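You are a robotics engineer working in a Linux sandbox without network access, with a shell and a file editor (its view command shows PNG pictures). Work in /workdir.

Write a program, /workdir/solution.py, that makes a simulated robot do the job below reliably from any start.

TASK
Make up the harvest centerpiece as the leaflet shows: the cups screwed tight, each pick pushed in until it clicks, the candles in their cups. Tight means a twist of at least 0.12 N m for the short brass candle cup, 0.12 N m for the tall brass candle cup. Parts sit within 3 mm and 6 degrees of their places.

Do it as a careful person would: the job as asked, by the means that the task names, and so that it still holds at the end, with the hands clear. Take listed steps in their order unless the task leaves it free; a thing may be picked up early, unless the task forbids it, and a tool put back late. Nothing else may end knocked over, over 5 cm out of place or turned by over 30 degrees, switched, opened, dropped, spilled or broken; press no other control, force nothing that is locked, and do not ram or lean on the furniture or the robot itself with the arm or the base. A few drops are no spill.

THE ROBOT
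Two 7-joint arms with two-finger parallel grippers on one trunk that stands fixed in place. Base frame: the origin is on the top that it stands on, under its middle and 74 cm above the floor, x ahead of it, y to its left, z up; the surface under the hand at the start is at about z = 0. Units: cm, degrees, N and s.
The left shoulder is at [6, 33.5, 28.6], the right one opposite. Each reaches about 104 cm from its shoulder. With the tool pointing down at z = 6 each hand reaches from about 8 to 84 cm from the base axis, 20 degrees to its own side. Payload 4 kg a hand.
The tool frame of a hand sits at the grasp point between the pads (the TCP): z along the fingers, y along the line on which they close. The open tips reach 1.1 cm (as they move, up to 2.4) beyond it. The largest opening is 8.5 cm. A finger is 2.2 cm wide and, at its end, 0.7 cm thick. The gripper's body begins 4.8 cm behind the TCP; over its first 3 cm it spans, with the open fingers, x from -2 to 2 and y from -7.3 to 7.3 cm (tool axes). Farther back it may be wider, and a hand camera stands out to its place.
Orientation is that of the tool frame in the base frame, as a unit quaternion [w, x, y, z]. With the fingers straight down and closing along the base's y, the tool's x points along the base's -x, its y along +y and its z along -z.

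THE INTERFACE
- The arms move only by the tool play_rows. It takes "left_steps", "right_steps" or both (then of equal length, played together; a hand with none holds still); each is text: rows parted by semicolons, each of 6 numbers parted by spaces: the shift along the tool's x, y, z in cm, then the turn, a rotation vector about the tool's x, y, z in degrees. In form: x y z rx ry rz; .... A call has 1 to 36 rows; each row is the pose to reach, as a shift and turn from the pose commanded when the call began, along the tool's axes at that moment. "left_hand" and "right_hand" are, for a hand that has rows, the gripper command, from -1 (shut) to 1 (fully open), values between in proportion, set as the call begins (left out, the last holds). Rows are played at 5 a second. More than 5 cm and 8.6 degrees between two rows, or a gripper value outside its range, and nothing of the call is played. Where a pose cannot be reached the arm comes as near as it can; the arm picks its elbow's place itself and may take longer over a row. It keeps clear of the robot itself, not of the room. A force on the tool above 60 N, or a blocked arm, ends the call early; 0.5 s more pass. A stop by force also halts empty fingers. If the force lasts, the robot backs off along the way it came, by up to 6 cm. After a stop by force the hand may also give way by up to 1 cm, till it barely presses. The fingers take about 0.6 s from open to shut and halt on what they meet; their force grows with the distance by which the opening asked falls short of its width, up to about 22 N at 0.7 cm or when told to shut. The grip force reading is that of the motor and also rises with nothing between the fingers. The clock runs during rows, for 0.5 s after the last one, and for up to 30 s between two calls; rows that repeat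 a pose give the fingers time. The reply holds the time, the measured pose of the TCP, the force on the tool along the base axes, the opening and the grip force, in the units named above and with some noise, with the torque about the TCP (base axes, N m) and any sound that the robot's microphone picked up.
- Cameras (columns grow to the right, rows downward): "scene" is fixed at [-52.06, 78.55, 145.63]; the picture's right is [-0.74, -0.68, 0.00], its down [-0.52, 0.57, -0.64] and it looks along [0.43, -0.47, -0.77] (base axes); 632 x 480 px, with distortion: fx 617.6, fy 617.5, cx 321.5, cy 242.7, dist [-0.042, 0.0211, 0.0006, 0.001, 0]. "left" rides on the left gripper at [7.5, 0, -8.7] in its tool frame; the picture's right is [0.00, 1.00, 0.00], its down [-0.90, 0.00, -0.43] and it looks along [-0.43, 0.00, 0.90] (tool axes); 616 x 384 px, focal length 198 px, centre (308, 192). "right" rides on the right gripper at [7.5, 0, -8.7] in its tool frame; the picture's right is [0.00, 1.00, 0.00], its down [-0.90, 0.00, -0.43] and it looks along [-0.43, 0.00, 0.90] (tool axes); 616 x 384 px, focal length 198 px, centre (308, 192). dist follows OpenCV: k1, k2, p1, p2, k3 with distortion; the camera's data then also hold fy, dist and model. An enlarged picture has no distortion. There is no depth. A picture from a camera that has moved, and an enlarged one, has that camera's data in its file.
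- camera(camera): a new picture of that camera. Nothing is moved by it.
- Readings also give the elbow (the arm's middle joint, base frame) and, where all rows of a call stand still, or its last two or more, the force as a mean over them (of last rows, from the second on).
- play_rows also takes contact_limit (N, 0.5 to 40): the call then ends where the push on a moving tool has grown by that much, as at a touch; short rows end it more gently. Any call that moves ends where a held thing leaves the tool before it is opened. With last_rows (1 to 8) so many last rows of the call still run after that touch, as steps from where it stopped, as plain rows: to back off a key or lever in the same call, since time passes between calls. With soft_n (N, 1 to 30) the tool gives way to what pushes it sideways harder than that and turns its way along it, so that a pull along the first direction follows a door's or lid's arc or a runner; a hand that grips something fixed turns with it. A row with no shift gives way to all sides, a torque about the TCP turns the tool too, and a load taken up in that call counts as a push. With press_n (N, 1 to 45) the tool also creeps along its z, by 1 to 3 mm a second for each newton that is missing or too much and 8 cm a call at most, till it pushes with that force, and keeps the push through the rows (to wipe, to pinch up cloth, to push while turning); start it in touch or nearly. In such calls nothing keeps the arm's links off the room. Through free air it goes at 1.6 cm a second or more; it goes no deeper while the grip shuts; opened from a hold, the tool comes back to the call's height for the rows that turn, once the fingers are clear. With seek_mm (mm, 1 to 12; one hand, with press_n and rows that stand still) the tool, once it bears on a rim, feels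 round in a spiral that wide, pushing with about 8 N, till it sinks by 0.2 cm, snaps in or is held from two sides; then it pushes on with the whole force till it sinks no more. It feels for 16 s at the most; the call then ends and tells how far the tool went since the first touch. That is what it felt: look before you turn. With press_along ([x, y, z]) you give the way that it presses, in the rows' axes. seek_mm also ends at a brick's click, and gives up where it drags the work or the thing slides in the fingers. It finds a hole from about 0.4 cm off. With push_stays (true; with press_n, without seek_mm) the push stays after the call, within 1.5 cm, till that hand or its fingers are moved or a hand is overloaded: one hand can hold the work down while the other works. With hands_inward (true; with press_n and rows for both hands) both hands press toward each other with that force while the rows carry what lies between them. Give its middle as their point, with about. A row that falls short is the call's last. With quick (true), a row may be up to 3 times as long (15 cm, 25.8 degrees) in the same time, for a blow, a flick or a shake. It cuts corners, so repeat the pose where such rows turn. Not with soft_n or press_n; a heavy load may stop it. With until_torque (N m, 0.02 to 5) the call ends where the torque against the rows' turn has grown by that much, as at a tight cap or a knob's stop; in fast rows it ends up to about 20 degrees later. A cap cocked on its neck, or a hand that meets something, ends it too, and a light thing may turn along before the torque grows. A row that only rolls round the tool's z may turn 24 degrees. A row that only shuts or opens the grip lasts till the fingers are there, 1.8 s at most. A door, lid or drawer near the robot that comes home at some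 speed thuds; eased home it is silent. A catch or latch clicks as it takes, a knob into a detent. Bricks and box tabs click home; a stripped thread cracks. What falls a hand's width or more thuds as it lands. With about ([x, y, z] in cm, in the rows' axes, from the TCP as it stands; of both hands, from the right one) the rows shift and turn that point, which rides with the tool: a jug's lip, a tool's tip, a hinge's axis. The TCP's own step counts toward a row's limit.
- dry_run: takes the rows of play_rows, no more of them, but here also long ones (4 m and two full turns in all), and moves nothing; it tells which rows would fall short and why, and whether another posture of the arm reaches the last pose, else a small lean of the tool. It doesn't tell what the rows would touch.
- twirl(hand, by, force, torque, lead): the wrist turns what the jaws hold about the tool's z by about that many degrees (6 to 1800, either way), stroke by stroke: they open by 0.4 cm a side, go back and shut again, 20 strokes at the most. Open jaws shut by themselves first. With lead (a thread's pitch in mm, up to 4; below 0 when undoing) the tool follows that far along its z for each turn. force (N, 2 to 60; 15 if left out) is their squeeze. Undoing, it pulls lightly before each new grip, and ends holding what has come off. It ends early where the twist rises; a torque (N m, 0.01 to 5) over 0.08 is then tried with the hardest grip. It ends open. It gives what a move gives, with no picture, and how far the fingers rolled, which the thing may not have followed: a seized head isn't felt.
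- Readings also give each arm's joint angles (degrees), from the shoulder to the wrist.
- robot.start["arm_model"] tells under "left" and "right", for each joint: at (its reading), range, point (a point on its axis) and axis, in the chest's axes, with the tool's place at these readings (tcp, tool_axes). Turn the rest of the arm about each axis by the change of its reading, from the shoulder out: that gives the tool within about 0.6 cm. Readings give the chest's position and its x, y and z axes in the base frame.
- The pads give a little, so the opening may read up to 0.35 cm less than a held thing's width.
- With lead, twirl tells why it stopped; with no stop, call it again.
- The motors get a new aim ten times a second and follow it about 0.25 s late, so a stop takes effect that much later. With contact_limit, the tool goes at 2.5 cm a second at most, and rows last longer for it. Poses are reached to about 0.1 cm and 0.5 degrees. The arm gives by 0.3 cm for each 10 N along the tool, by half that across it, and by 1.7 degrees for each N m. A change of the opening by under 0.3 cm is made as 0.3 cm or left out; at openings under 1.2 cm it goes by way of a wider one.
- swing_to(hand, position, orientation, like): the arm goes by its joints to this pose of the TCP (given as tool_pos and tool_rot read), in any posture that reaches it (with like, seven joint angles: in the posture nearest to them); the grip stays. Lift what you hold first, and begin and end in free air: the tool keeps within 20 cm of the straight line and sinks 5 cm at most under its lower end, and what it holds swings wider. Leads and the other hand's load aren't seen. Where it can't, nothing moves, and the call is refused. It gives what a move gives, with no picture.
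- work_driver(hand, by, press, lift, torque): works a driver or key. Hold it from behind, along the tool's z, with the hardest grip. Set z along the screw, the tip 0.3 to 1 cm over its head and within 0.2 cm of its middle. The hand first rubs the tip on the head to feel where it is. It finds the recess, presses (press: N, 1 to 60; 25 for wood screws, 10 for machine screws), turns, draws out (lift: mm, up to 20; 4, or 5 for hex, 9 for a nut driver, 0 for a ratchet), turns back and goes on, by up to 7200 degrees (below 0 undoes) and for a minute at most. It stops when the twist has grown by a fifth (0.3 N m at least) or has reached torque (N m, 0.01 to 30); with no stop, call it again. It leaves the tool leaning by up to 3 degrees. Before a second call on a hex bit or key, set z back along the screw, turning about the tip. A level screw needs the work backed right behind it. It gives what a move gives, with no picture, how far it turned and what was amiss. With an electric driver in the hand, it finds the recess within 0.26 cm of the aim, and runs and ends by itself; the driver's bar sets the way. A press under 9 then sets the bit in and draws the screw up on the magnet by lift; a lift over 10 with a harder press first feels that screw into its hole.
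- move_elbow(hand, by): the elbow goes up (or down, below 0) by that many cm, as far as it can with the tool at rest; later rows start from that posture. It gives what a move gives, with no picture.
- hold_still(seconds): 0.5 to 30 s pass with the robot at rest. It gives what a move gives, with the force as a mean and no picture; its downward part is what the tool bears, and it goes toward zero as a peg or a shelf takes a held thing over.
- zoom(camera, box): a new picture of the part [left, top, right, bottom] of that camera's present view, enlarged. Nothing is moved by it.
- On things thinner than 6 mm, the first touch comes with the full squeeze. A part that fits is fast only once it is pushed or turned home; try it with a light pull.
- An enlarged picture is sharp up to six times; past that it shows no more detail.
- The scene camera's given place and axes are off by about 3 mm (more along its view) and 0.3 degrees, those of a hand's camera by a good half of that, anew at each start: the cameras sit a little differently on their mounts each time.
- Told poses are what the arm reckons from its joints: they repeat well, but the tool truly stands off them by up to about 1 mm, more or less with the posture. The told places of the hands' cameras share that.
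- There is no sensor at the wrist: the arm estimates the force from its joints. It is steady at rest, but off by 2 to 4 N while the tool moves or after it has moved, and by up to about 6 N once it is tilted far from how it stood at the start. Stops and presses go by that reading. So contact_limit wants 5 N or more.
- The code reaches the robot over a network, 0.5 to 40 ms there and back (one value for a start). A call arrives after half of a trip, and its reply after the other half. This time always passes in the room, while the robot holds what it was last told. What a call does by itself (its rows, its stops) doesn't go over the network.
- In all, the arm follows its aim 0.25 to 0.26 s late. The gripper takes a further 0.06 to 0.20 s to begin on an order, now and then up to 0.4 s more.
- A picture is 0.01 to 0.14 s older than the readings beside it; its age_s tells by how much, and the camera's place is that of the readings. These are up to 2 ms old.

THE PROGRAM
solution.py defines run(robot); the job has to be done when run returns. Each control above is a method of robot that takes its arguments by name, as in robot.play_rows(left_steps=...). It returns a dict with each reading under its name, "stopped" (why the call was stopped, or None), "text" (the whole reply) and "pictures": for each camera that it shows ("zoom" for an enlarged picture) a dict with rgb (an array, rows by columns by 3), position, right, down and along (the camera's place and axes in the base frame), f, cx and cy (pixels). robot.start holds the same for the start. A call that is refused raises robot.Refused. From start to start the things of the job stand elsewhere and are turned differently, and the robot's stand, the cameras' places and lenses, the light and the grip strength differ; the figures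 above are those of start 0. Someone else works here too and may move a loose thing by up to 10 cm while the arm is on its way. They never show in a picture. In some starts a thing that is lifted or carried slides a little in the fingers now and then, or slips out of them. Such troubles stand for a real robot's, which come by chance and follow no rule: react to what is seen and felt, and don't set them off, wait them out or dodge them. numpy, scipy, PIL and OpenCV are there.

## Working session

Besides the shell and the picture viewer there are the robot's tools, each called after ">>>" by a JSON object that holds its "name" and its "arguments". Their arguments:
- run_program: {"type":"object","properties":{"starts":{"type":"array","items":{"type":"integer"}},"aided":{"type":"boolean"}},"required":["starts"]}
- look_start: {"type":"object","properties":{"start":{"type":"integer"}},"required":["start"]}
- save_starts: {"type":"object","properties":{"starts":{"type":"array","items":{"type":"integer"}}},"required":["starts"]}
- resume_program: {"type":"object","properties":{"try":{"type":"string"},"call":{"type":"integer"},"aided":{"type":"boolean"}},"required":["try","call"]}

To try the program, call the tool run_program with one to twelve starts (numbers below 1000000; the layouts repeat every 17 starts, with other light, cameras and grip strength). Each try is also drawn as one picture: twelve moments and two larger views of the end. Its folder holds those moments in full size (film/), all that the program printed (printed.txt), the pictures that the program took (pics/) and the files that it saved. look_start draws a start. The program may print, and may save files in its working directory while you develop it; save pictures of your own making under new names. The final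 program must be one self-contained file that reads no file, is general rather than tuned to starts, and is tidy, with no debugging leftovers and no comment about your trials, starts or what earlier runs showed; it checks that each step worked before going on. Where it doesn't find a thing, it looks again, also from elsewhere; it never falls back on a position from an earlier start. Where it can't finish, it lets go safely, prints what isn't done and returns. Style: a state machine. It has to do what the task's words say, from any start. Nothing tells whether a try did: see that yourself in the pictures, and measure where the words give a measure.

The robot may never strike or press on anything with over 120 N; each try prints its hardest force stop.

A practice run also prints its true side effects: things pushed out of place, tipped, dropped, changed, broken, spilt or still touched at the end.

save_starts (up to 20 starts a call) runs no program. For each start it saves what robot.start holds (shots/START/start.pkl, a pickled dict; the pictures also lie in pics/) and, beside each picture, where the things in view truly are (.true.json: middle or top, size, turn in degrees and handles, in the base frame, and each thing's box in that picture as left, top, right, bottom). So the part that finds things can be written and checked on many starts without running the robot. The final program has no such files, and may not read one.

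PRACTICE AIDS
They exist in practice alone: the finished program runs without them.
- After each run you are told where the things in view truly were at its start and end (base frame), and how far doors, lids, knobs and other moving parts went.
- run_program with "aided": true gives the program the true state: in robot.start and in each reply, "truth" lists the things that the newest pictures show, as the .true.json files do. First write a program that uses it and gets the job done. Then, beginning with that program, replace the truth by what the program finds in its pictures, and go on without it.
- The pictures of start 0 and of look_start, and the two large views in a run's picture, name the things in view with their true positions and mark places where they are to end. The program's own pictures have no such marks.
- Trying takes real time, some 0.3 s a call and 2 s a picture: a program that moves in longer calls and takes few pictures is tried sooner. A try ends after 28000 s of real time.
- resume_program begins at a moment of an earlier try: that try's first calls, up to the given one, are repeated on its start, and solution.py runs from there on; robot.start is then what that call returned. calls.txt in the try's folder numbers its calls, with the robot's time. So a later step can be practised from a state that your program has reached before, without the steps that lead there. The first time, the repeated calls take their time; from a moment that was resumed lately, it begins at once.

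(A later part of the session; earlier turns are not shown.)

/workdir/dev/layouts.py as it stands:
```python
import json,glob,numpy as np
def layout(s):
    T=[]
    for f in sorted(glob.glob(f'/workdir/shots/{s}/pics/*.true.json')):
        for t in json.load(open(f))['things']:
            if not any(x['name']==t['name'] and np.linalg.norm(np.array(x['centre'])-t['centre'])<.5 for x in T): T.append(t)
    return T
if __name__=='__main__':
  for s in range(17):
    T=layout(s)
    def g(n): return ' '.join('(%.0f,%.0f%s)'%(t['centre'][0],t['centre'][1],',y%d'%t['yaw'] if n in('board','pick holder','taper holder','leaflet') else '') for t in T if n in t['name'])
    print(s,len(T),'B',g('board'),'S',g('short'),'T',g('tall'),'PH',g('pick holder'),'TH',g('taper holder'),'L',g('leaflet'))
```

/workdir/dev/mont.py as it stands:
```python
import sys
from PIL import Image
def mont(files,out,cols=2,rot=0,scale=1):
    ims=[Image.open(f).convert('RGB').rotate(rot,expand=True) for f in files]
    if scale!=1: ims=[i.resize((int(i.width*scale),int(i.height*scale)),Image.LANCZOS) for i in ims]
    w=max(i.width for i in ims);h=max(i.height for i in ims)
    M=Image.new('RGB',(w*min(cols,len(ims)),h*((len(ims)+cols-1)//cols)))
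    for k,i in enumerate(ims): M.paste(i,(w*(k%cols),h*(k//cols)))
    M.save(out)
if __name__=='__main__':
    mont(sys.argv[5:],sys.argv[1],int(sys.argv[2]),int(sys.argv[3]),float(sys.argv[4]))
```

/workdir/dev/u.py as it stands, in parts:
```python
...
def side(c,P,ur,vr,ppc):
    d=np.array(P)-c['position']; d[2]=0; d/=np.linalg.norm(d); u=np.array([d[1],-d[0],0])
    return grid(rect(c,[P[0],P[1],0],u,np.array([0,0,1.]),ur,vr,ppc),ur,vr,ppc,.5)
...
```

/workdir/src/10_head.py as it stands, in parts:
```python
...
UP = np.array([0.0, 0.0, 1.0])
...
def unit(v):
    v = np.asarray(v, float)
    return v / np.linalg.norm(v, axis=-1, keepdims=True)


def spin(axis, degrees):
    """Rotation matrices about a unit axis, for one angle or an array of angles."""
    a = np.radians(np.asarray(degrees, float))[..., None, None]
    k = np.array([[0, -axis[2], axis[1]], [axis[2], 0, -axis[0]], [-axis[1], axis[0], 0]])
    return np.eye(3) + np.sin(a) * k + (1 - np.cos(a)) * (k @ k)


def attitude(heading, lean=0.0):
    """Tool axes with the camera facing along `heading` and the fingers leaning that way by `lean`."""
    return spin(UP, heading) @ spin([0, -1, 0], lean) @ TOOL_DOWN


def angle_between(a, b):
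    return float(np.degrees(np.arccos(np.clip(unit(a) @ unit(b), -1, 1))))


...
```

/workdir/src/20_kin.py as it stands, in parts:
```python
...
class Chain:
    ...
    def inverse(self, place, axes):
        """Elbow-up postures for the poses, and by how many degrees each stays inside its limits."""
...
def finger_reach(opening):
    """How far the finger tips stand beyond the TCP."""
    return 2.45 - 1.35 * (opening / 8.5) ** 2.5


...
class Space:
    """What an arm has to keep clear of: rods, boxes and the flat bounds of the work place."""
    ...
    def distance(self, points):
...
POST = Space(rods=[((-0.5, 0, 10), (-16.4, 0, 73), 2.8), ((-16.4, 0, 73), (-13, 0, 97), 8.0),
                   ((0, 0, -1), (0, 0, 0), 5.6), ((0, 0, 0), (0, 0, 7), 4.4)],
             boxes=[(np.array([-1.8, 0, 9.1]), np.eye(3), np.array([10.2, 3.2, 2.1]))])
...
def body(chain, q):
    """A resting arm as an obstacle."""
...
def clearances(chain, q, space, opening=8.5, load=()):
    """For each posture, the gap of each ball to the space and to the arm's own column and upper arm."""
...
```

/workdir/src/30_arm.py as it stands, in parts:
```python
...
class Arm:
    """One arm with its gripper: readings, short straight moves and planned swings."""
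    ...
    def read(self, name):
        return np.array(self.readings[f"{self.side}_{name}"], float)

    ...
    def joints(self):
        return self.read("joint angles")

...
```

>>> {"name": "resume_program", "arguments": {"try": "011_start0", "call": 27, "aided": true}}

```text
start 0: the program ran to its end; ended at 225 s after 84 calls; force stops 0; side effects: none; picture: runs/013_start0/film.png
truly, at the start (base frame, cm): centerpiece board middle [22.5, -1.6, 1.9], turned -79.0 degrees; cream taper candle middle [30.7, -30.2, 7.4], turned -97.0 degrees; red taper candle middle [30.0, -35.8, 7.4], turned -97.0 degrees; cream taper candle middle [31.5, -24.7, 7.4], turned -97.0 degrees; short brass candle cup middle [2.0, -21.3, 2.1], turned -67.0 degrees; tall brass candle cup middle [22.0, -31.8, 3.3], turned -92.0 degrees; short brass candle cup middle [17.1, -25.1, 2.1], turned -107.0 degrees; orange velvet pumpkin pick middle [30.1, 28.7, 4.3], turned -82.0 degrees; pink peony pick middle [22.5, 34.4, 4.0], turned -82.0 degrees; yellow velvet pumpkin pick middle [29.2, 35.4, 4.3], turned -82.0 degrees; purple peony pick middle [23.4, 27.7, 4.0], turned -82.0 degrees; green leaf pick middle [35.9, 36.4, 5.2], turned -82.0 degrees; green leaf pick middle [36.9, 29.6, 5.2], turned -82.0 degrees; centerpiece leaflet middle [48.9, -4.8, 13.3], turned -84.0 degrees; pick holder middle [29.7, 32.0, 1.4], turned -82.0 degrees; taper holder middle [30.7, -30.2, 1.3], turned -97.0 degrees
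truly, at the end (base frame, cm): centerpiece board middle [22.6, -1.4, 1.9], turned -80.0 degrees; cream taper candle middle [30.7, -30.2, 7.4], turned -97.0 degrees; red taper candle middle [30.0, -35.8, 7.4], turned -97.0 degrees; cream taper candle middle [22.6, 10.8, 12.4], turned -47.0 degrees; short brass candle cup middle [22.6, 10.8, 5.1], turned -28.0 degrees; tall brass candle cup middle [22.0, -31.8, 3.3], turned -92.0 degrees; short brass candle cup middle [17.1, -25.1, 2.1], turned -107.0 degrees; orange velvet pumpkin pick middle [30.1, 28.7, 4.3], turned -82.0 degrees; pink peony pick middle [22.5, 34.4, 4.0], turned -82.0 degrees; yellow velvet pumpkin pick middle [29.2, 35.4, 4.3], turned -82.0 degrees; purple peony pick middle [23.4, 27.7, 4.0], turned -82.0 degrees; green leaf pick middle [35.9, 36.4, 5.2], turned -82.0 degrees; green leaf pick middle [36.9, 29.6, 5.2], turned -82.0 degrees; pick holder middle [29.7, 32.0, 1.4], turned -82.0 degrees; centerpiece leaflet middle [48.9, -4.8, 13.3], turned -84.0 degrees
 -1.4, 1.9], -80.0)
hover -80.0 [ 18.   7.   0. 129.   0.  44.  82.]
time_s: 198.1  |tool_pos: [31.41, -24.68, 10.96]  |contact_force: [-1.8, 1.0, -0.2]  |mean force: [-1.76, 1.06, -0.34]  |torque: [-0.15, -0.26, -0.01]  |width: 1.8  |finger_force: 22.2
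   TRUE c2 [31.4, -24.7, 7.4] -97.0 1 [0.0, 14.8] tcp [ 31.41 -24.68  10.96] w 1.8 ([22.6, -1.4, 1.9], -80.0)
   TRUE c3 [31.5, -24.7, 13.5] -97.0 1 [6.1, 20.9] tcp [ 31.56 -24.7   17.05] w 1.8 ([22.6, -1.4, 1.9], -80.0)
hover -30.0 [69. 27.  0. 91.  0. 62. 81.]
   TRUE c4 [22.5, 10.8, 16.7] -47.0 1 [9.2, 24.1] tcp [22.55 10.77 20.23] w 1.8 ([22.6, -1.4, 1.9], -80.0)
time_s: 209.4  |tool_pos: [22.65, 10.78, 15.99]  |contact_force: [-1.6, 0.9, 1.2]  |torque: [-0.1, -0.34, -0.05]  |width: 1.8  |finger_force: 21.6  |stopped in row 12 (right hand): the force on the tool changed by as much as was asked; the commanded pose now lies on the row's line, as far along as the tool got
   TRUE c5 [22.6, 10.8, 12.4] -47.0 0 [5.0, 19.8] tcp [22.65 10.78 15.99] w 1.8 ([22.6, -1.4, 1.9], -80.0)
time_s: 211.8  |tool_pos: [22.63, 10.86, 16.0]  |contact_force: [-2.0, -0.4, 7.2]  |mean force: [-2.0, -0.45, 6.99]  |torque: [-0.19, -0.28, -0.05]  |width: 1.8  |finger_force: 21.5
   TRUE c6 [22.6, 10.8, 12.4] -47.0 0 [5.0, 19.8] tcp [22.63 10.86 16.  ] w 1.8 ([22.6, -1.4, 1.9], -80.0)
time_s: 214.2  |tool_pos: [22.65, 10.87, 15.99]  |contact_force: [-3.0, -0.8, 13.0]  |mean force: [-2.43, -0.98, 12.89]  |torque: [-0.21, -0.34, -0.08]  |width: 1.8  |finger_force: 21.6
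   TRUE c6 [22.6, 10.8, 12.4] -47.0 0 [5.0, 19.8] tcp [22.65 10.87 15.99] w 1.8 ([22.6, -1.4, 1.9], -80.0)
time_s: 216.5  |tool_pos: [22.71, 10.97, 15.99]  |contact_force: [-3.6, -2.6, 18.7]  |mean force: [-3.55, -2.65, 18.91]  |torque: [-0.16, -0.35, -0.04]  |width: 1.8  |finger_force: 21.8
   TRUE c6 [22.6, 10.9, 12.4] -47.0 1 [5.0, 19.8] tcp [22.71 10.97 15.99] w 1.8 ([22.6, -1.4, 1.9], -80.0)
time_s: 218.3  |tool_pos: [22.72, 10.96, 15.99]  |contact_force: [-3.0, -1.2, 12.8]  |mean force: [-3.06, -1.18, 13.0]  |torque: [-0.09, -0.38, -0.06]  |width: 1.8  |finger_force: 21.6
   TRUE c7 [22.6, 10.9, 12.4] -47.0 1 [5.0, 19.8] tcp [22.72 10.96 15.99] w 1.8 ([22.6, -1.4, 1.9], -80.0)
time_s: 220.7  |tool_pos: [22.72, 10.94, 15.99]  |contact_force: [-2.8, -0.2, 9.0]  |mean force: [-2.82, -0.4, 9.86]  |torque: [0.03, -0.39, -0.04]  |width: 1.8  |finger_force: 21.7
   TRUE c8 [22.6, 10.8, 12.4] -47.0 0 [5.0, 19.8] tcp [22.73 10.96 22.98] w 3.99 ([22.6, -1.4, 1.9], -80.0)
```

```bash
cd /workdir; head -8 runs/013_start0/printed.txt | cut -c1-700; python3 dev/mont.py dev/a.png 2 180 1 runs/013_start0/c1.png runs/013_start0/c3.png runs/013_start0/c4.png runs/013_start0/c4b.png runs/013_start0/c5.png runs/013_start0/c8.png
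```

```text
open [-0.05, -0.05, -0.06, -0.06]
shut [-0.09, -0.09, -0.07, -0.09] 2.85
-1.5 -0.3 38.3 | -3.0 -0.3 37.4 | -4.5 -0.26 36.3 | -6.0 -0.22 35.4 | -7.5 -0.23 34.2 | -9.0 -0.25 33.3 | -10.5 -0.3 32.1 | -12.0 -0.31 31.3 | -13.5 -0.24 30.1 | -15.0 -0.19 29.2 | -16.5 -0.2 28.0 | -18.0 -0.14 27.1 | -19.5 -0.17 26.0 | -21.0 -0.13 24.8 | 
   TRUE a1 [22.6, 10.8, 5.1] -7.0 0 [3.0, 7.2] tcp [22.6  10.88  6.48] w 2.85 ([22.6, -1.4, 1.9], -80.0)
-19.5 0.02 25.6 | -18.0 -0.02 26.7 | -16.5 0.02 27.7 | -15.0 -0.02 28.6 | -13.5 0.05 29.9 | -12.0 -0.04 30.8 | -10.5 0.03 31.7 | -9.0 0.0 32.8 | -7.5 0.07 33.7 | -6.0 0.01 34.9 | -4.5 0.12 35.9 | -3.0 0.11 36.8 | -1.5 0.08 38.0 | 0.0 0.14 38.8 | 1.5 0.17 39.8 | 3.0 0.18 40.6 | 4.5 0.23 41.7 | 6.0 0.27 42.7 | 7.5 0.24 43.7 | 9.0 0.32 44.6 | 
   TRUE a2 [22.6, 10.8, 5.1] -28.0 0 [3.0, 7.2] tcp [22.68 10.88  6.47] w 2.88 ([22.6, -1.4, 1.9], -80.0)
hover -80.0 [ 18.   7.   0. 129.   0.  44.  82.]
time_s: 198.1  |tool_pos: [31.41, -24.68, 10.96]  |contact_force: [-1.8, 1.0, -0.2]  |mean force: [-1.76, 1.06, -0.34]  |torque: [-0.15, -0.26, -0.01]  |width: 1.8  |finger_force: 22.2
```

View /workdir/dev/a.png

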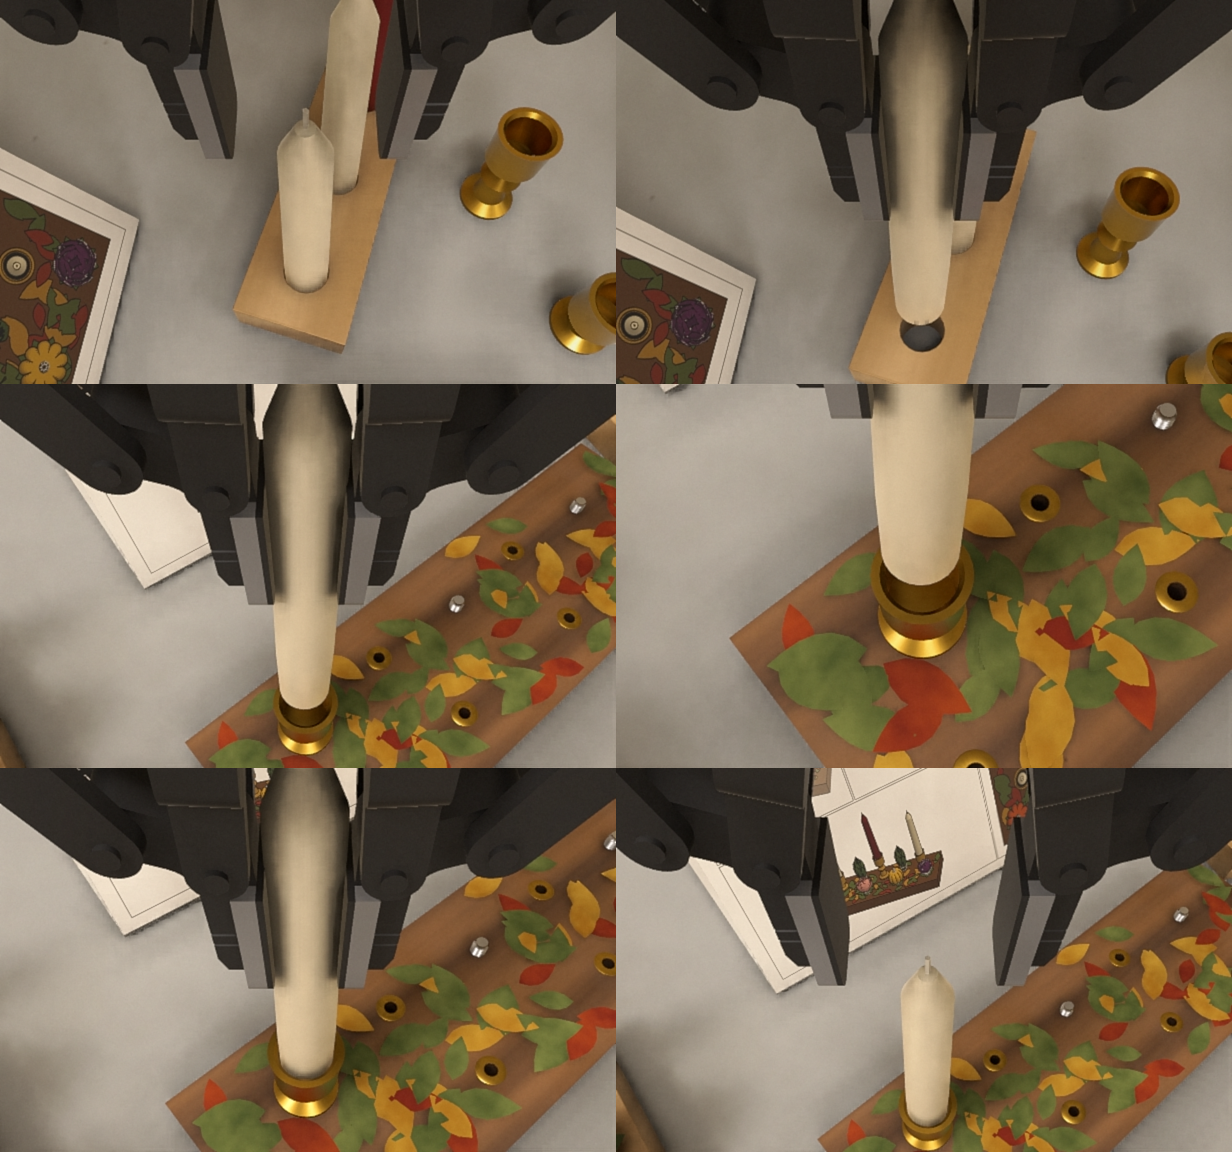

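```bash
cd /workdir
ls runs/013_start0/pics | head -30; cat runs/013_start0/pics/$(ls runs/013_start0/pics | grep zoom.json | head -1); ls runs/012_start0/pics | head -20; df -h /workdir | tail -1; python3 dev/mont.py dev/a.png 3 180 1 $(for s in 1 2 5 8 10 13; do echo shots/$s/pics/000_left.png; done)  $(for s in 1 2 5 8 10 13; do echo shots/$s/pics/000_right.png; done); cat runs/013_start0/calls.txt | tail -28 | tr '\n' ';'
```

```text
035_zoom.json
035_zoom.png
036_scene.json
036_scene.png
063_zoom.json
063_zoom.png
086_zoom.json
086_zoom.png
092_scene.json
092_scene.png
095_zoom.json
095_zoom.png
096_scene.json
096_scene.png
101_zoom.json
101_zoom.png
103_zoom.json
103_zoom.png
107_zoom.json
107_zoom.png
108_zoom.json
108_zoom.png
113_zoom.json
113_zoom.png
115_zoom.json
115_zoom.png
117_zoom.json
117_zoom.png
120_zoom.json
120_zoom.png
{"position": [17.9, 4.97, 15.16], "right": [-0.7735, 0.6338, 0.0035], "down": [0.5723, 0.696, 0.4338], "along": [0.2725, 0.3374, -0.901], "f": 495.5, "cx": 308.3, "cy": 120.0, "age_s": 0.029}000_left.json
000_left.png
000_right.json
000_right.png
000_scene.json
000_scene.png
001_scene.json
001_scene.png
006_zoom.json
006_zoom.png
007_scene.json
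007_scene.png
013_zoom.json
013_zoom.png
015_zoom.json
015_zoom.png
020_zoom.json
020_zoom.png
026_zoom.json
026_zoom.png
/dev/vda        252G  1.6G   80G   2% /
84 195.3 s play_rows;85 196.2 s play_rows;86 198.1 s play_rows;87 198.2 s zoom;88 199.7 s play_rows;89 199.7 s zoom;90 202.8 s swing_to;91 203.7 s play_rows;92 203.8 s zoom;93 203.8 s zoom;94 204.7 s play_rows;95 205.7 s play_rows;96 206.6 s play_rows;97 209.4 s play_rows;98 209.5 s zoom;99 211.8 s play_rows;100 211.8 s zoom;101 214.2 s play_rows;102 214.2 s zoom;103 216.5 s play_rows;104 216.6 s zoom;105 218.3 s play_rows;106 218.3 s zoom;107 220.7 s play_rows;108 223.0 s play_rows;109 224.5 s play_rows;110 225.5 s play_rows;111 225.5 s zoom;
```

View /workdir/dev/a.png

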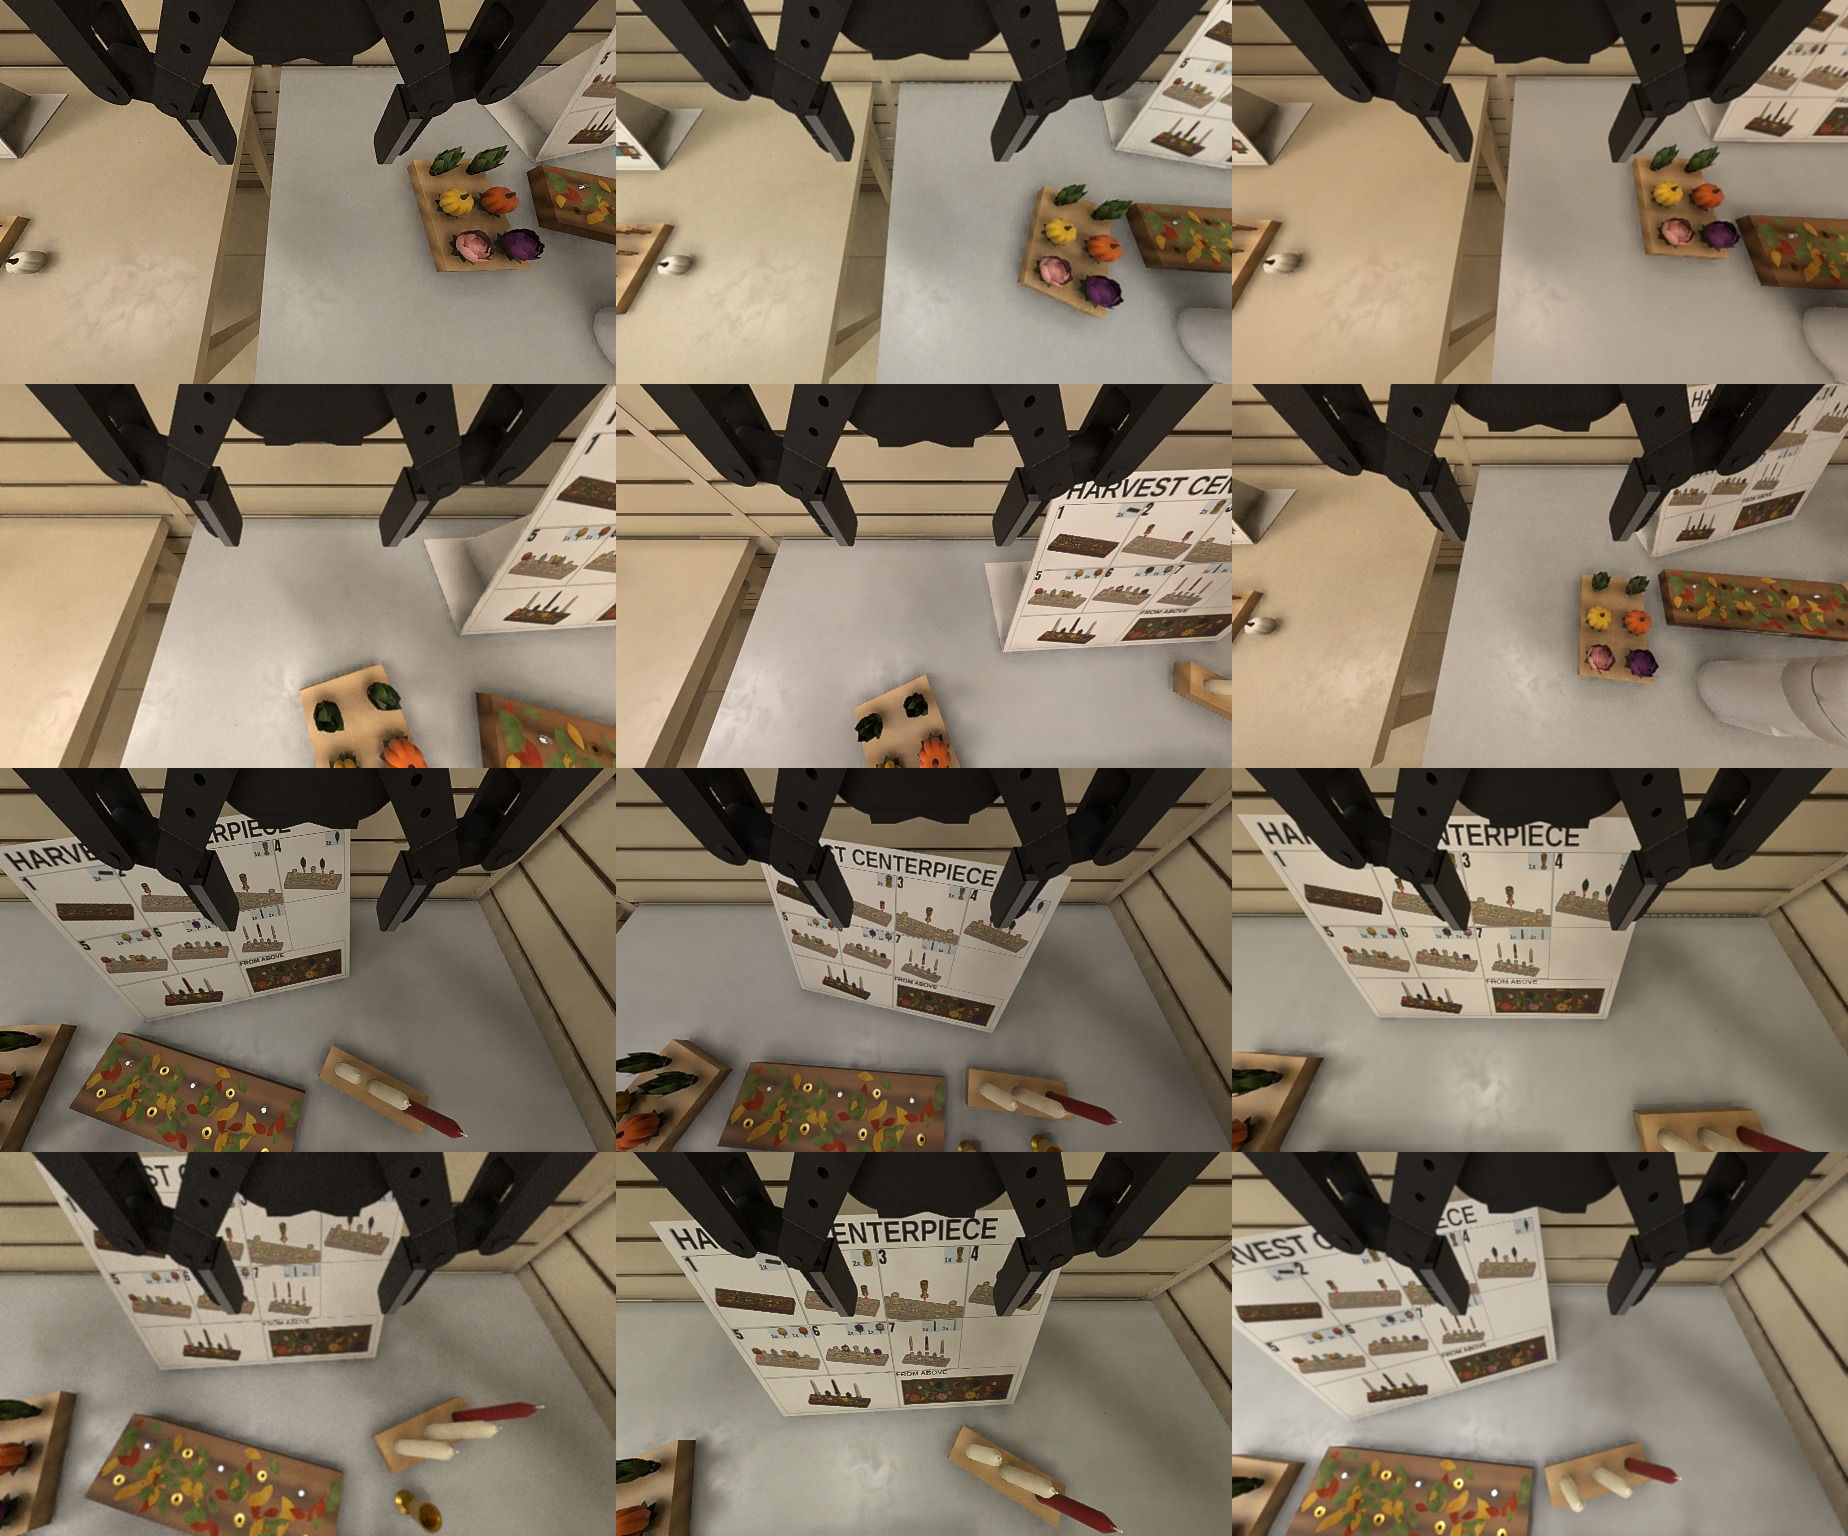

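```bash
cd /workdir; cat > src/40_things.py <<'EOF'


# ---------------------------------------------------------------- the things of the job

@dataclass(frozen=True)
class Kind:
    """A kind of part.  All are round about an axis that runs from the foot to the top."""
    name: str
    family: str
    colour: str
    outline: tuple      # (height above the foot, radius)
    grip: float         # height above the foot at which the fingers take it
    width: float        # opening that the fingers read there

    @property
    def height(self):
        return self.outline[-1][0]

    @property
    def radius(self):
        return max(r for _, r in self.outline)

    def radius_at(self, height):
        return np.interp(height, *np.transpose(self.outline))


STEM = ((0, 0.1), (0.3, 0.27), (2.4, 0.28))
PUMPKIN = STEM + ((3.1, 0.6), (3.6, 1.4), (4.3, 1.95), (5.1, 2.1), (5.9, 1.9), (6.6, 1.1), (6.8, 0.3), (7.7, 0.2))
PEONY = STEM + ((3.1, 0.6), (3.6, 1.4), (4.4, 2.0), (5.3, 2.15), (6.2, 1.95), (6.9, 1.3), (7.2, 0.6))
TAPER = ((0, 0.9), (0.2, 1.05), (3, 1.05), (13, 0.88), (14.2, 0.25), (14.8, 0.08))
SHORT_CUP = Kind("short cup", "cup", "brass",
                 ((0, 1.5), (0.2, 1.5), (0.9, 0.75), (1.3, 0.75), (1.7, 1.38), (3.9, 1.38), (4.2, 1.5)), 3.5, 2.88)
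TALL_CUP = Kind("tall cup", "cup", "brass",
                ((0, 1.5), (0.2, 1.5), (0.9, 0.7), (2.2, 0.7), (2.8, 1.05), (3.5, 0.7), (4.2, 1.38), (6.3, 1.38),
                 (6.6, 1.5)), 5.9, 2.88)
LEAF = Kind("leaf pick", "pick", "green",
            STEM + ((2.5, 0.7), (3.6, 0.7), (4.6, 1.3), (6.2, 1.7), (8, 1.3), (9.6, 0.3)), 5.9, 3.45)
YELLOW_PUMPKIN = Kind("yellow pumpkin", "pick", "yellow", PUMPKIN, 5.8, 4.11)
ORANGE_PUMPKIN = Kind("orange pumpkin", "pick", "orange", PUMPKIN, 5.8, 4.11)
PURPLE_PEONY = Kind("purple peony", "pick", "purple", PEONY, 5.9, 4.2)
PINK_PEONY = Kind("pink peony", "pick", "pink", PEONY, 5.9, 4.2)
RED_CANDLE = Kind("red candle", "candle", "red", TAPER, 11.0, 1.8)
CREAM_CANDLE = Kind("cream candle", "candle", "cream", TAPER, 11.0, 1.8)


@dataclass(frozen=True)
class Seat:
    """A place on the board: u runs along it to the right, v across it to the back."""
    stage: int          # number of the leaflet's picture
    kind: Kind
    u: float
    v: float
    mouth: float        # height of the stud's top, the eyelet or the cup's rim
    floor: float        # height of the part's foot when it is home


BOARD_TOP, THREAD, PITCH = 3.0, 0.38, 1.25
SEATS = (Seat(2, SHORT_CUP, -12, 2.2, 3.8, 3.0), Seat(2, SHORT_CUP, 12, 2.2, 3.8, 3.0),
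         Seat(3, TALL_CUP, 0, 2.2, 3.8, 3.0),
         Seat(4, LEAF, -6, 2.7, 3.1, 0.6), Seat(4, LEAF, 6, 2.7, 3.1, 0.6),
         Seat(5, YELLOW_PUMPKIN, 4.7, -2.8, 3.1, 0.6), Seat(5, ORANGE_PUMPKIN, -14, -2.8, 3.1, 0.6),
         Seat(6, PINK_PEONY, -4.7, -2.8, 3.1, 0.6), Seat(6, PURPLE_PEONY, 14, -2.8, 3.1, 0.6),
         Seat(7, CREAM_CANDLE, -12, 2.2, 7.2, 5.0), Seat(7, RED_CANDLE, 0, 2.2, 9.6, 7.4),
         Seat(7, CREAM_CANDLE, 12, 2.2, 7.2, 5.0))


@dataclass(eq=False)
class Part:
    kind: Kind
    foot: np.ndarray
    axis: np.ndarray = field(default_factory=UP.copy)

    def at(self, height):
        return self.foot + np.multiply.outer(height, self.axis)

    @property
    def upright(self):
        return self.axis[2] > 0.9

    def balls(self):
        heights = np.arange(0.6, self.kind.height, 0.9)
        radii = np.minimum(self.kind.radius_at(heights), np.minimum(heights, self.kind.height - heights) + 0.6)
        return np.column_stack([self.at(heights), radii])

    def space(self):
        r = self.kind.radius
        return Space(rods=[(self.at(r), self.at(self.kind.height - (0.5 if self.kind.family == "cup" else 1) * r), r)])


@dataclass(eq=False)
class Block:
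    """A box that stands on the table: the board or a holder."""
    size: tuple
    pose: np.ndarray    # x, y and turn

    @property
    def axes(self):
        return spin(UP, self.pose[2])

    def point(self, local):
        return np.asarray(local, float) @ self.axes.T + [*self.pose[:2], 0]

    def space(self):
        half = np.array(self.size) / 2
        return Space(boxes=[(self.point([0, 0, half[2]]), self.axes, half)])


class Leaflet(Block):
    """The leaflet's stand: a tent whose front leans back."""

    def space(self):
        half = np.array(self.size) / 2
        slope = np.hypot(15.3, self.size[2]) / 2
        front = self.axes @ spin([1, 0, 0], 60)
        return Space(boxes=[(self.point([0, -2, half[2]]), front, np.array([half[0], slope, 0.5])),
                            (self.point([0, 7.5, half[2]]), self.axes, np.array([half[0], 2.2, half[2]]))])


BOARD_SIZE, PICK_HOLDER_SIZE, CANDLE_HOLDER_SIZE = (35, 11.6, BOARD_TOP), (12.4, 19.6, 2.8), (17, 5.6, 2.6)
LEAFLET_SIZE = (42, 19.3, 26.5)
FRONT_LIMIT, RIGHT_LIMIT = 65.0, -44.0


class Scene:
    """What is known of the table."""

    def __init__(self):
        self.board, self.holders, self.leaflet = None, [], None
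        self.loose, self.seated = [], []

    def seat_point(self, seat, height):
        return self.board.point([seat.u, seat.v, height])

    def space(self, without=None):
        """Everything but one part, inside bounds that keep the arms off the partitions round the table."""
        right = min([RIGHT_LIMIT] + [part.foot[1] - 15 for part in self.loose if part.upright])
        space = POST + Space(bounds=[(UP, 0), ((-1, 0, 0), -FRONT_LIMIT), ((0, 1, 0), right)])
        if self.board is None:
            return space + Space(bounds=[(UP, LEAFLET_SIZE[2])])
        parts = self.loose + [Part(seat.kind, self.seat_point(seat, seat.floor)) for seat in self.seated]
        for thing in [self.board, self.leaflet, *self.holders, *parts]:
            if thing is not None and thing is not without:
                space = space + thing.space()
        return space
EOF
cat > src/60_plan.py <<'EOF'


# ---------------------------------------------------------------- choosing how to take and place a part

PARKED = np.array([0, -15, 0, 60, 0, 100, 0.0])
HEADINGS = np.arange(-180, 180, 10.0)
LEANS = {"cup": {0: 0}, "pick": {20: 0, 15: 0.2, 25: 0.3, 30: 0.8, 35: 1.2, 42: 3, 8: 3},
         "candle": {10: 0, 0: 0.3, 18: 0.3, 25: 1, 32: 3}}
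HANDOVER_LEANS = {0: 0, 12: 0.5, -12: 0.8, 22: 1, -22: 1.5, 32: 3}
LYING_LEANS = {45: 0, 52: 0.2, 60: 0.8, 68: 2}
OPEN_BY, HOVER = 2.0, 1.8


def upright_frame(axis):
    """The smallest rotation that takes UP to the axis."""
    hinge = np.cross(UP, axis)
    return spin(unit(hinge) if np.linalg.norm(hinge) > 1e-9 else [1, 0, 0], angle_between(UP, axis))


@dataclass
class Hold:
    """Where a part lies in the tool frame."""
    kind: Kind
    foot: np.ndarray
    axis: np.ndarray

    @classmethod
    def of(cls, part, place, axes):
        return cls(part.kind, axes.T @ (part.foot - place), axes.T @ part.axis)

    def part(self, place, axes):
        return Part(self.kind, place + axes @ self.foot, axes @ self.axis)

    def standing(self, foot, axes):
        """The tool poses nearest to the given axes that stand the part upright on `foot`."""
        lean = upright_frame(np.reshape(axes, (-1, 3, 3))[0] @ self.axis).T
        level = np.reshape(axes, (-1, 3, 3))[0]
        axes = axes @ level.T @ lean @ level
        return foot - axes @ self.foot, axes


@dataclass
class Stance:
    """A tool pose at a part or a seat, and the posture at the top of the straight way down to it."""
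    cost: float
    place: np.ndarray = None
    axes: np.ndarray = None
    rise: float = 0.0
    posture: np.ndarray = None


@dataclass
class Plan:
    cost: float
    arm: Arm = None
    part: Part = None
    take: Stance = None
    seat: Seat = None
    spot: np.ndarray = None     # a place on the table, where the part can't go straight to its seat


def best_stance(arm, places, axes, space, opening, rise, sweep=0):
    """Of the tool poses, the one with the most room for the joints and round the arm, there and above."""
    cost = np.zeros(len(places))
    for height in (0, rise / 2, rise):
        q, room = arm.chain.inverse(places + height * UP, axes)
        gaps = clearances(arm.chain, q, space, opening)
        cost += np.exp(-np.maximum(gaps, 0)).sum(axis=1) / 3 + 5 * np.exp(-np.maximum(room, 0) / 6)
        cost[(room < 1.5) | (gaps.min(axis=1) < 0.1)] = np.inf
        if sweep and height == 0:
            for roll in (-sweep, -sweep / 2, sweep / 2, sweep):
                rolled = q + [0, 0, 0, 0, 0, 0, roll]
                cost += np.exp(-clearances(arm.chain, rolled, space, opening).min(axis=1).clip(-2, 9))
                cost += 2 * (np.abs(rolled[:, 6]) > 172)
        if np.isinf(cost).all():
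            return Stance(np.inf)
    cost += np.abs(q[:, 6] - arm.joints[6]) / 300
    k = np.argmin(cost)
    return Stance(cost[k], places[k], axes[k], rise, q[k])


class Planner:
    """Picks the arm, the heading and the lean, with the other arm taken to be parked."""

    def __init__(self, arms, scene):
        self.arms, self.scene = arms, scene

    def space(self, arm, without=None):
        other = next(a for a in self.arms if a is not arm)
        return self.scene.space(without) + body(other.chain, PARKED)

    def grasps(self, part, lean):
        """Tool poses that hold the part at this lean: all round a standing one, from above a lying one."""
        kind = part.kind
        if part.upright:
            axes = upright_frame(part.axis) @ attitude(HEADINGS, lean)
            return part.at(kind.grip) - 0 * axes[:, :, 2], axes
        across = unit(np.cross(UP, part.axis))
        over = np.cross(part.axis, across)
        axes = np.column_stack([-over, across, part.axis]) @ attitude(0, lean)
        grip = part.at(kind.lying_grip)
        tip = finger_reach(kind.width) * -axes[2, 2] + 1.15 * abs(axes[2, 0])
        back = max(0, (tip + 0.25 - grip[2]) / -axes[2, 2])
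        return (grip - back * axes[:, 2])[None], axes[None]

    def taking(self, arm, part, lean):
        kind = part.kind
        places, axes = self.grasps(part, lean)
        top = part.balls()[:, 2].max() + 0.8
        rise = max(top - places[0, 2] + 3.6, 4.5)
        return best_stance(arm, places, axes, self.space(arm, part), kind.width + OPEN_BY, rise)

    def placing(self, arm, hold, foot, mouth, without=None, screwed=False):
        """The stance that stands a held part on `foot`, coming down from above the seat's mouth."""
        kind = hold.kind
        lean = np.degrees(np.arctan2(-hold.axis[0], -hold.axis[2]))
        places, axes = hold.standing(foot, attitude(HEADINGS, lean))
        rise = max(mouth + HOVER - foot[2], foot[2] + kind.height - places[0, 2] + 3.0)
        return best_stance(arm, places, axes, self.space(arm, without), kind.width + 1.5, rise, 100 * screwed)

    def seating(self, arm, hold, seat, without=None):
        foot = self.scene.seat_point(seat, seat.floor)
        return self.placing(arm, hold, foot, seat.mouth, without, screwed=seat.kind.family == "cup")

    def direct(self, part, seat):
        best = Plan(np.inf)
        if not part.upright and part.kind.family == "cup":
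            return best
        for arm in self.arms:
            for lean, dislike in (LEANS[part.kind.family] if part.upright else LYING_LEANS).items():
                take = self.taking(arm, part, lean)
                if take.cost + dislike < best.cost:
                    put = self.seating(arm, Hold.of(part, take.place, take.axes), seat, part)
                    if take.cost + dislike + put.cost < best.cost:
                        best = Plan(take.cost + dislike + put.cost, arm, part, take, seat)
        return best

    def free_spots(self, part):
        """Places on the table between the arms with room round them, the roomiest first."""
        grid = np.array([(x, y, 0.0) for x in np.arange(8, 42, 2.0) for y in np.arange(-26, 27, 2.0)])
        space = self.scene.space(part)
        room = Space(space.rods, space.boxes).distance(grid + 2 * UP)
        reach = np.min([np.linalg.norm((grid - arm.chain.shoulder)[:, :2], axis=1) for arm in self.arms], axis=0)
        worth = np.minimum(room, 9) + np.minimum(reach, 29) / 2 - np.linalg.norm(grid - part.foot, axis=1) / 12
        spots = []
        for k in np.argsort(-worth):
            if room[k] > 4 and len(spots) < 8 and all(np.linalg.norm(grid[k] - s) > 4.5 for s in spots):
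                spots.append(grid[k])
        return spots

    def by_the_table(self, part, seat):
        """Stand a cup somewhere else, from where an arm can take it straight to its stud."""
        best = Plan(np.inf)
        takes = [(arm, self.taking(arm, part, lean), dislike) for arm in self.arms
                 for lean, dislike in (HANDOVER_LEANS if part.upright else LYING_LEANS).items()]
        takes = sorted((t for t in takes if np.isfinite(t[1].cost)), key=lambda t: t[1].cost + t[2])[:4]
        pose = part.foot, part.axis
        for spot in self.free_spots(part) if takes else ():
            part.foot, part.axis = spot, UP
            onward = self.direct(part, seat).cost
            part.foot, part.axis = pose
            for arm, take, dislike in takes:
                if onward + take.cost + dislike < best.cost:
                    put = self.placing(arm, Hold.of(part, take.place, take.axes), spot, 0, part)
                    if onward + take.cost + dislike + put.cost < best.cost:
                        best = Plan(onward + take.cost + dislike + put.cost, arm, part, take, seat, spot)
        return best

    def choose(self, seats):
        """The easiest way to fill one of the seats."""
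        pairs = [(part, seat) for seat in seats for part in self.scene.loose if part.kind is seat.kind]
        plans = [self.direct(part, seat) for part, seat in pairs]
        if all(np.isinf(plan.cost) for plan in plans):
            plans = [self.by_the_table(part, seat) for part, seat in pairs if part.kind.family == "cup"]
        return min(plans + [Plan(np.inf)], key=lambda plan: plan.cost)
EOF
cat > dev/offline.py <<'EOF'
"""Offline planning study on true layouts."""
import sys,pickle,time,glob
sys.path.insert(0,'/workdir/dev')
src=''.join(open(f).read() for f in sorted(glob.glob('/workdir/src/[1-7]*.py')))
exec(compile(src,'src','exec'))
exec(open('/workdir/dev/truescene.py').read())
from layouts import layout
class FakeRobot:
    def __init__(s,n): s.start=pickle.load(open(f'/workdir/shots/{n}/start.pkl','rb'))
def setup(n):
    rb=FakeRobot(n); rd=dict(rb.start); arms=[Arm(rb,k,rd) for k in('left','right')]
    sc=Scene(); fill_scene(sc,layout(n)); return arms,sc
if __name__=='__main__':
  for n in map(int,sys.argv[1:]):
    arms,sc=setup(n); pl=Planner(arms,sc); out=[]; t0=time.time()
    for k in range(20):
        todo=[s for s in SEATS if s not in sc.seated]
        if not todo: break
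        todo=[s for s in todo if s.stage==todo[0].stage]
        p=pl.choose(todo)
        if np.isinf(p.cost):
            out.append('FAIL(%s %s)'%(todo[0].kind.name,todo[0].u)); sc.seated.append(todo[0]); continue
        lean=np.degrees(np.arccos(-p.take.axes[2,2]))
        out.append('%s%s%+d:%s%.0f/%.0f+%.0f'%('>' if p.spot is not None else '',p.part.kind.name[:3],p.seat.u,p.arm.side[0].upper(),lean,p.take.cost,p.cost-p.take.cost))
        if p.spot is not None: p.part.foot=p.spot; out[-1]+='@%d,%d'%tuple(p.spot[:2])
        else: sc.loose.remove(p.part); sc.seated.append(p.seat)
    print(n,'%.0fs'%(time.time()-t0),' '.join(out),flush=True)
EOF
cat > dev/truescene.py <<'EOF'
KIND_OF={'short brass':SHORT_CUP,'tall brass':TALL_CUP,'green leaf':LEAF,'yellow velvet':YELLOW_PUMPKIN,'orange velvet':ORANGE_PUMPKIN,'purple peony':PURPLE_PEONY,'pink peony':PINK_PEONY,'red taper':RED_CANDLE,'cream taper':CREAM_CANDLE}
def kind_of(t):
    return next((k for n,k in KIND_OF.items() if t['name'].startswith(n)),None)
def true_part(t):
    k=kind_of(t); return Part(k,np.array(t['centre'],float)-UP*t['size'][2]/2)
def fill_scene(sc,T):
    sc.holders=[]; sc.loose=[]
    for t in T:
        pose=np.array([*t['centre'][:2],t['yaw']],float)
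        if 'board' in t['name']: sc.board=Block(BOARD_SIZE,pose)
    for t in T:
        pose=np.array([*t['centre'][:2],t['yaw']],float)
        if 'leaflet' in t['name']: sc.leaflet=Leaflet(LEAFLET_SIZE,pose)
        elif 'pick holder' in t['name']: sc.holders.append(Block(PICK_HOLDER_SIZE,pose))
        elif 'taper holder' in t['name']: sc.holders.append(Block(CANDLE_HOLDER_SIZE,pose))
        elif kind_of(t):
            p=true_part(t)
            if not any(s.kind is p.kind and np.linalg.norm(sc.seat_point(s,s.floor)-p.foot)<1 for s in sc.seated): sc.loose.append(p)
EOF
(OMP_NUM_THREADS=1 python3 dev/offline.py 0 1 2 3 4 5 6 7 8 > /tmp/o1 & OMP_NUM_THREADS=1 python3 dev/offline.py 9 10 11 12 13 14 15 16 > /tmp/o2; wait); cat /tmp/o1 /tmp/o2
```

```text
0 11s sho+12:L0/2+2 sho-12:L0/3+5 tal+0:L0/1+1 lea-6:R20/1+1 lea+6:R20/1+1 ora-14:R20/1+1 yel+4:L20/1+1 pur+14:R20/1+2 pin-4:R15/1+2 cre+12:L10/1+0 red+0:L10/1+0 cre-12:L10/0+1
1 11s sho+12:L0/6+3 >sho-12:R12/2+4@34,10 sho-12:R0/1+2 tal+0:L0/0+6 lea+6:L20/1+1 lea-6:L25/1+3 ora-14:R25/2+2 yel+4:L20/1+3 pur+14:R25/2+1 pin-4:L25/1+4 cre+12:L10/0+0 cre-12:R10/1+0 red+0:L10/0+1
2 11s sho-12:R0/3+2 sho+12:L0/2+4 >tal+0:L0/0+1@38,-26 tal+0:R0/1+0 lea+6:L20/1+1 lea-6:R25/2+3 ora-14:R25/3+2 yel+4:L25/1+4 pur+14:L25/2+2 pin-4:L30/1+6 cre+12:R10/1+0 cre-12:R10/1+0 red+0:L10/0+1
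3 13s sho+12:L0/1+2 >sho-12:L12/2+5@28,8 sho-12:R0/1+2 tal+0:L0/2+3 lea-6:R15/1+1 lea+6:L20/1+1 ora-14:R20/2+1 yel+4:L20/2+3 pin-4:R30/2+2 pur+14:R25/2+3 cre+12:L10/0+0 red+0:L10/0+1 cre-12:R18/1+0
4 9s sho+12:L0/1+3 >sho-12:L22/4+5@34,-6 sho-12:R0/1+2 tal+0:L0/0+8 lea+6:L20/2+1 lea-6:R25/2+2 ora-14:R25/3+2 yel+4:L20/1+4 pur+14:R25/2+2 pin-4:R35/2+3 cre+12:L10/1+0 red+0:L10/1+1 cre-12:R18/1+1
5 12s sho+12:R0/3+2 >sho-12:L0/1+4@34,2 sho-12:R0/1+3 >tal+0:L0/1+1@34,2 tal+0:R0/0+1 lea+6:L25/1+2 lea-6:L30/1+6 ora-14:R30/3+3 yel+4:L35/1+6 pur+14:L25/1+2 pin-4:L35/1+8 cre+12:R10/1+0 red+0:R18/1+0 cre-12:R18/1+1
6 10s sho+12:L0/1+3 >sho-12:R12/2+5@34,14 sho-12:R0/1+2 tal+0:R0/8+0 lea+6:L20/2+2 lea-6:R20/2+2 ora-14:R25/2+2 yel+4:R35/3+2 pin-4:L30/1+7 FAIL(purple peony 14) cre+12:R10/1+0 red+0:R10/1+0 cre-12:R10/0+1
7 10s sho+12:R0/2+2 >sho-12:L0/1+4@38,-12 sho-12:R0/1+2 >tal+0:L0/1+1@38,-14 tal+0:R0/0+0 lea+6:L20/1+2 lea-6:L30/1+4 ora-14:R30/2+2 yel+4:L25/1+4 pur+14:R25/2+1 pin-4:L30/1+5 cre+12:R10/1+0 cre-12:R18/1+1 red+0:L10/0+1
8 7s sho+12:L0/1+3 sho-12:L0/1+10 tal+0:L0/1+3 lea+6:L20/1+1 lea-6:L20/1+2 ora-14:R25/2+2 yel+4:L20/1+3 pur+14:R20/1+1 FAIL(pink peony -4.7) cre+12:L10/0+0 cre-12:R10/1+0 red+0:L10/0+1
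9 10s sho+12:L0/1+3 sho-12:R0/2+2 tal+0:L0/1+6 lea+6:L20/2+1 lea-6:L25/1+3 yel+4:L20/2+3 ora-14:R30/3+2 pur+14:L25/1+2 pin-4:L30/1+5 cre+12:L10/1+0 red+0:L10/1+1 cre-12:R10/1+0
10 13s sho+12:L0/1+2 >sho-12:L12/2+5@32,8 sho-12:R0/1+2 >tal+0:L22/3+2@32,-4 tal+0:L0/0+1 lea+6:L20/2+1 lea-6:R20/1+1 ora-14:R15/1+1 yel+4:R20/1+3 pin-4:R20/1+2 FAIL(purple peony 14) cre+12:L10/1+0 red+0:L10/1+0 cre-12:R10/1+0
11 12s sho+12:L0/1+5 >sho-12:L12/2+6@40,-26 sho-12:R0/2+3 >tal+0:L0/0+1@40,-26 tal+0:R0/1+0 lea+6:L25/1+2 lea-6:L35/1+4 ora-14:R30/2+2 yel+4:L25/1+5 pur+14:L25/2+2 pin-4:L35/1+6 cre+12:R10/1+0 red+0:R10/1+0 cre-12:R10/0+0
12 10s sho+12:L0/4+3 FAIL(short cup -12) tal+0:R0/5+0 lea+6:L20/1+1 lea-6:L25/1+3 yel+4:L25/1+4 ora-14:L35/1+3 pur+14:L35/1+2 pin-4:L30/1+5 cre+12:R10/1+0 red+0:R10/1+0 cre-12:R10/0+0
13 11s sho+12:R0/7+2 >sho-12:R12/2+4@34,10 sho-12:R0/1+2 >tal+0:L0/0+1@38,-10 tal+0:R0/0+0 lea+6:L20/2+2 lea-6:L35/1+4 ora-14:R30/2+2 yel+4:L25/1+4 pur+14:L30/2+2 pin-4:L30/1+6 cre+12:R10/1+0 cre-12:R10/1+0 red+0:R10/1+0
14 9s sho+12:L0/1+3 >sho-12:R12/2+5@8,12 sho-12:R0/1+2 tal+0:R0/8+0 lea+6:L20/1+1 lea-6:L25/1+3 yel+4:L25/2+4 ora-14:L35/1+3 pur+14:L30/2+2 pin-4:L25/1+5 cre+12:R10/1+0 cre-12:R10/1+0 red+0:L10/0+1
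15 8s sho+12:L0/1+3 sho-12:R0/4+2 tal+0:L0/1+7 lea+6:L20/1+1 lea-6:L25/1+3 ora-14:R30/2+2 yel+4:L20/1+3 pur+14:L25/2+2 pin-4:L30/1+5 cre+12:R10/1+0 cre-12:R10/1+0 red+0:L10/0+1
16 11s sho+12:L0/1+3 >sho-12:L22/3+6@40,-26 sho-12:R0/2+2 tal+0:R0/2+0 lea+6:L20/1+1 lea-6:L25/1+3 ora-14:R30/1+2 yel+4:L20/1+3 pur+14:L25/1+2 pin-4:R35/2+3 cre+12:R10/1+0 red+0:R10/1+0 cre-12:R10/0+1
```

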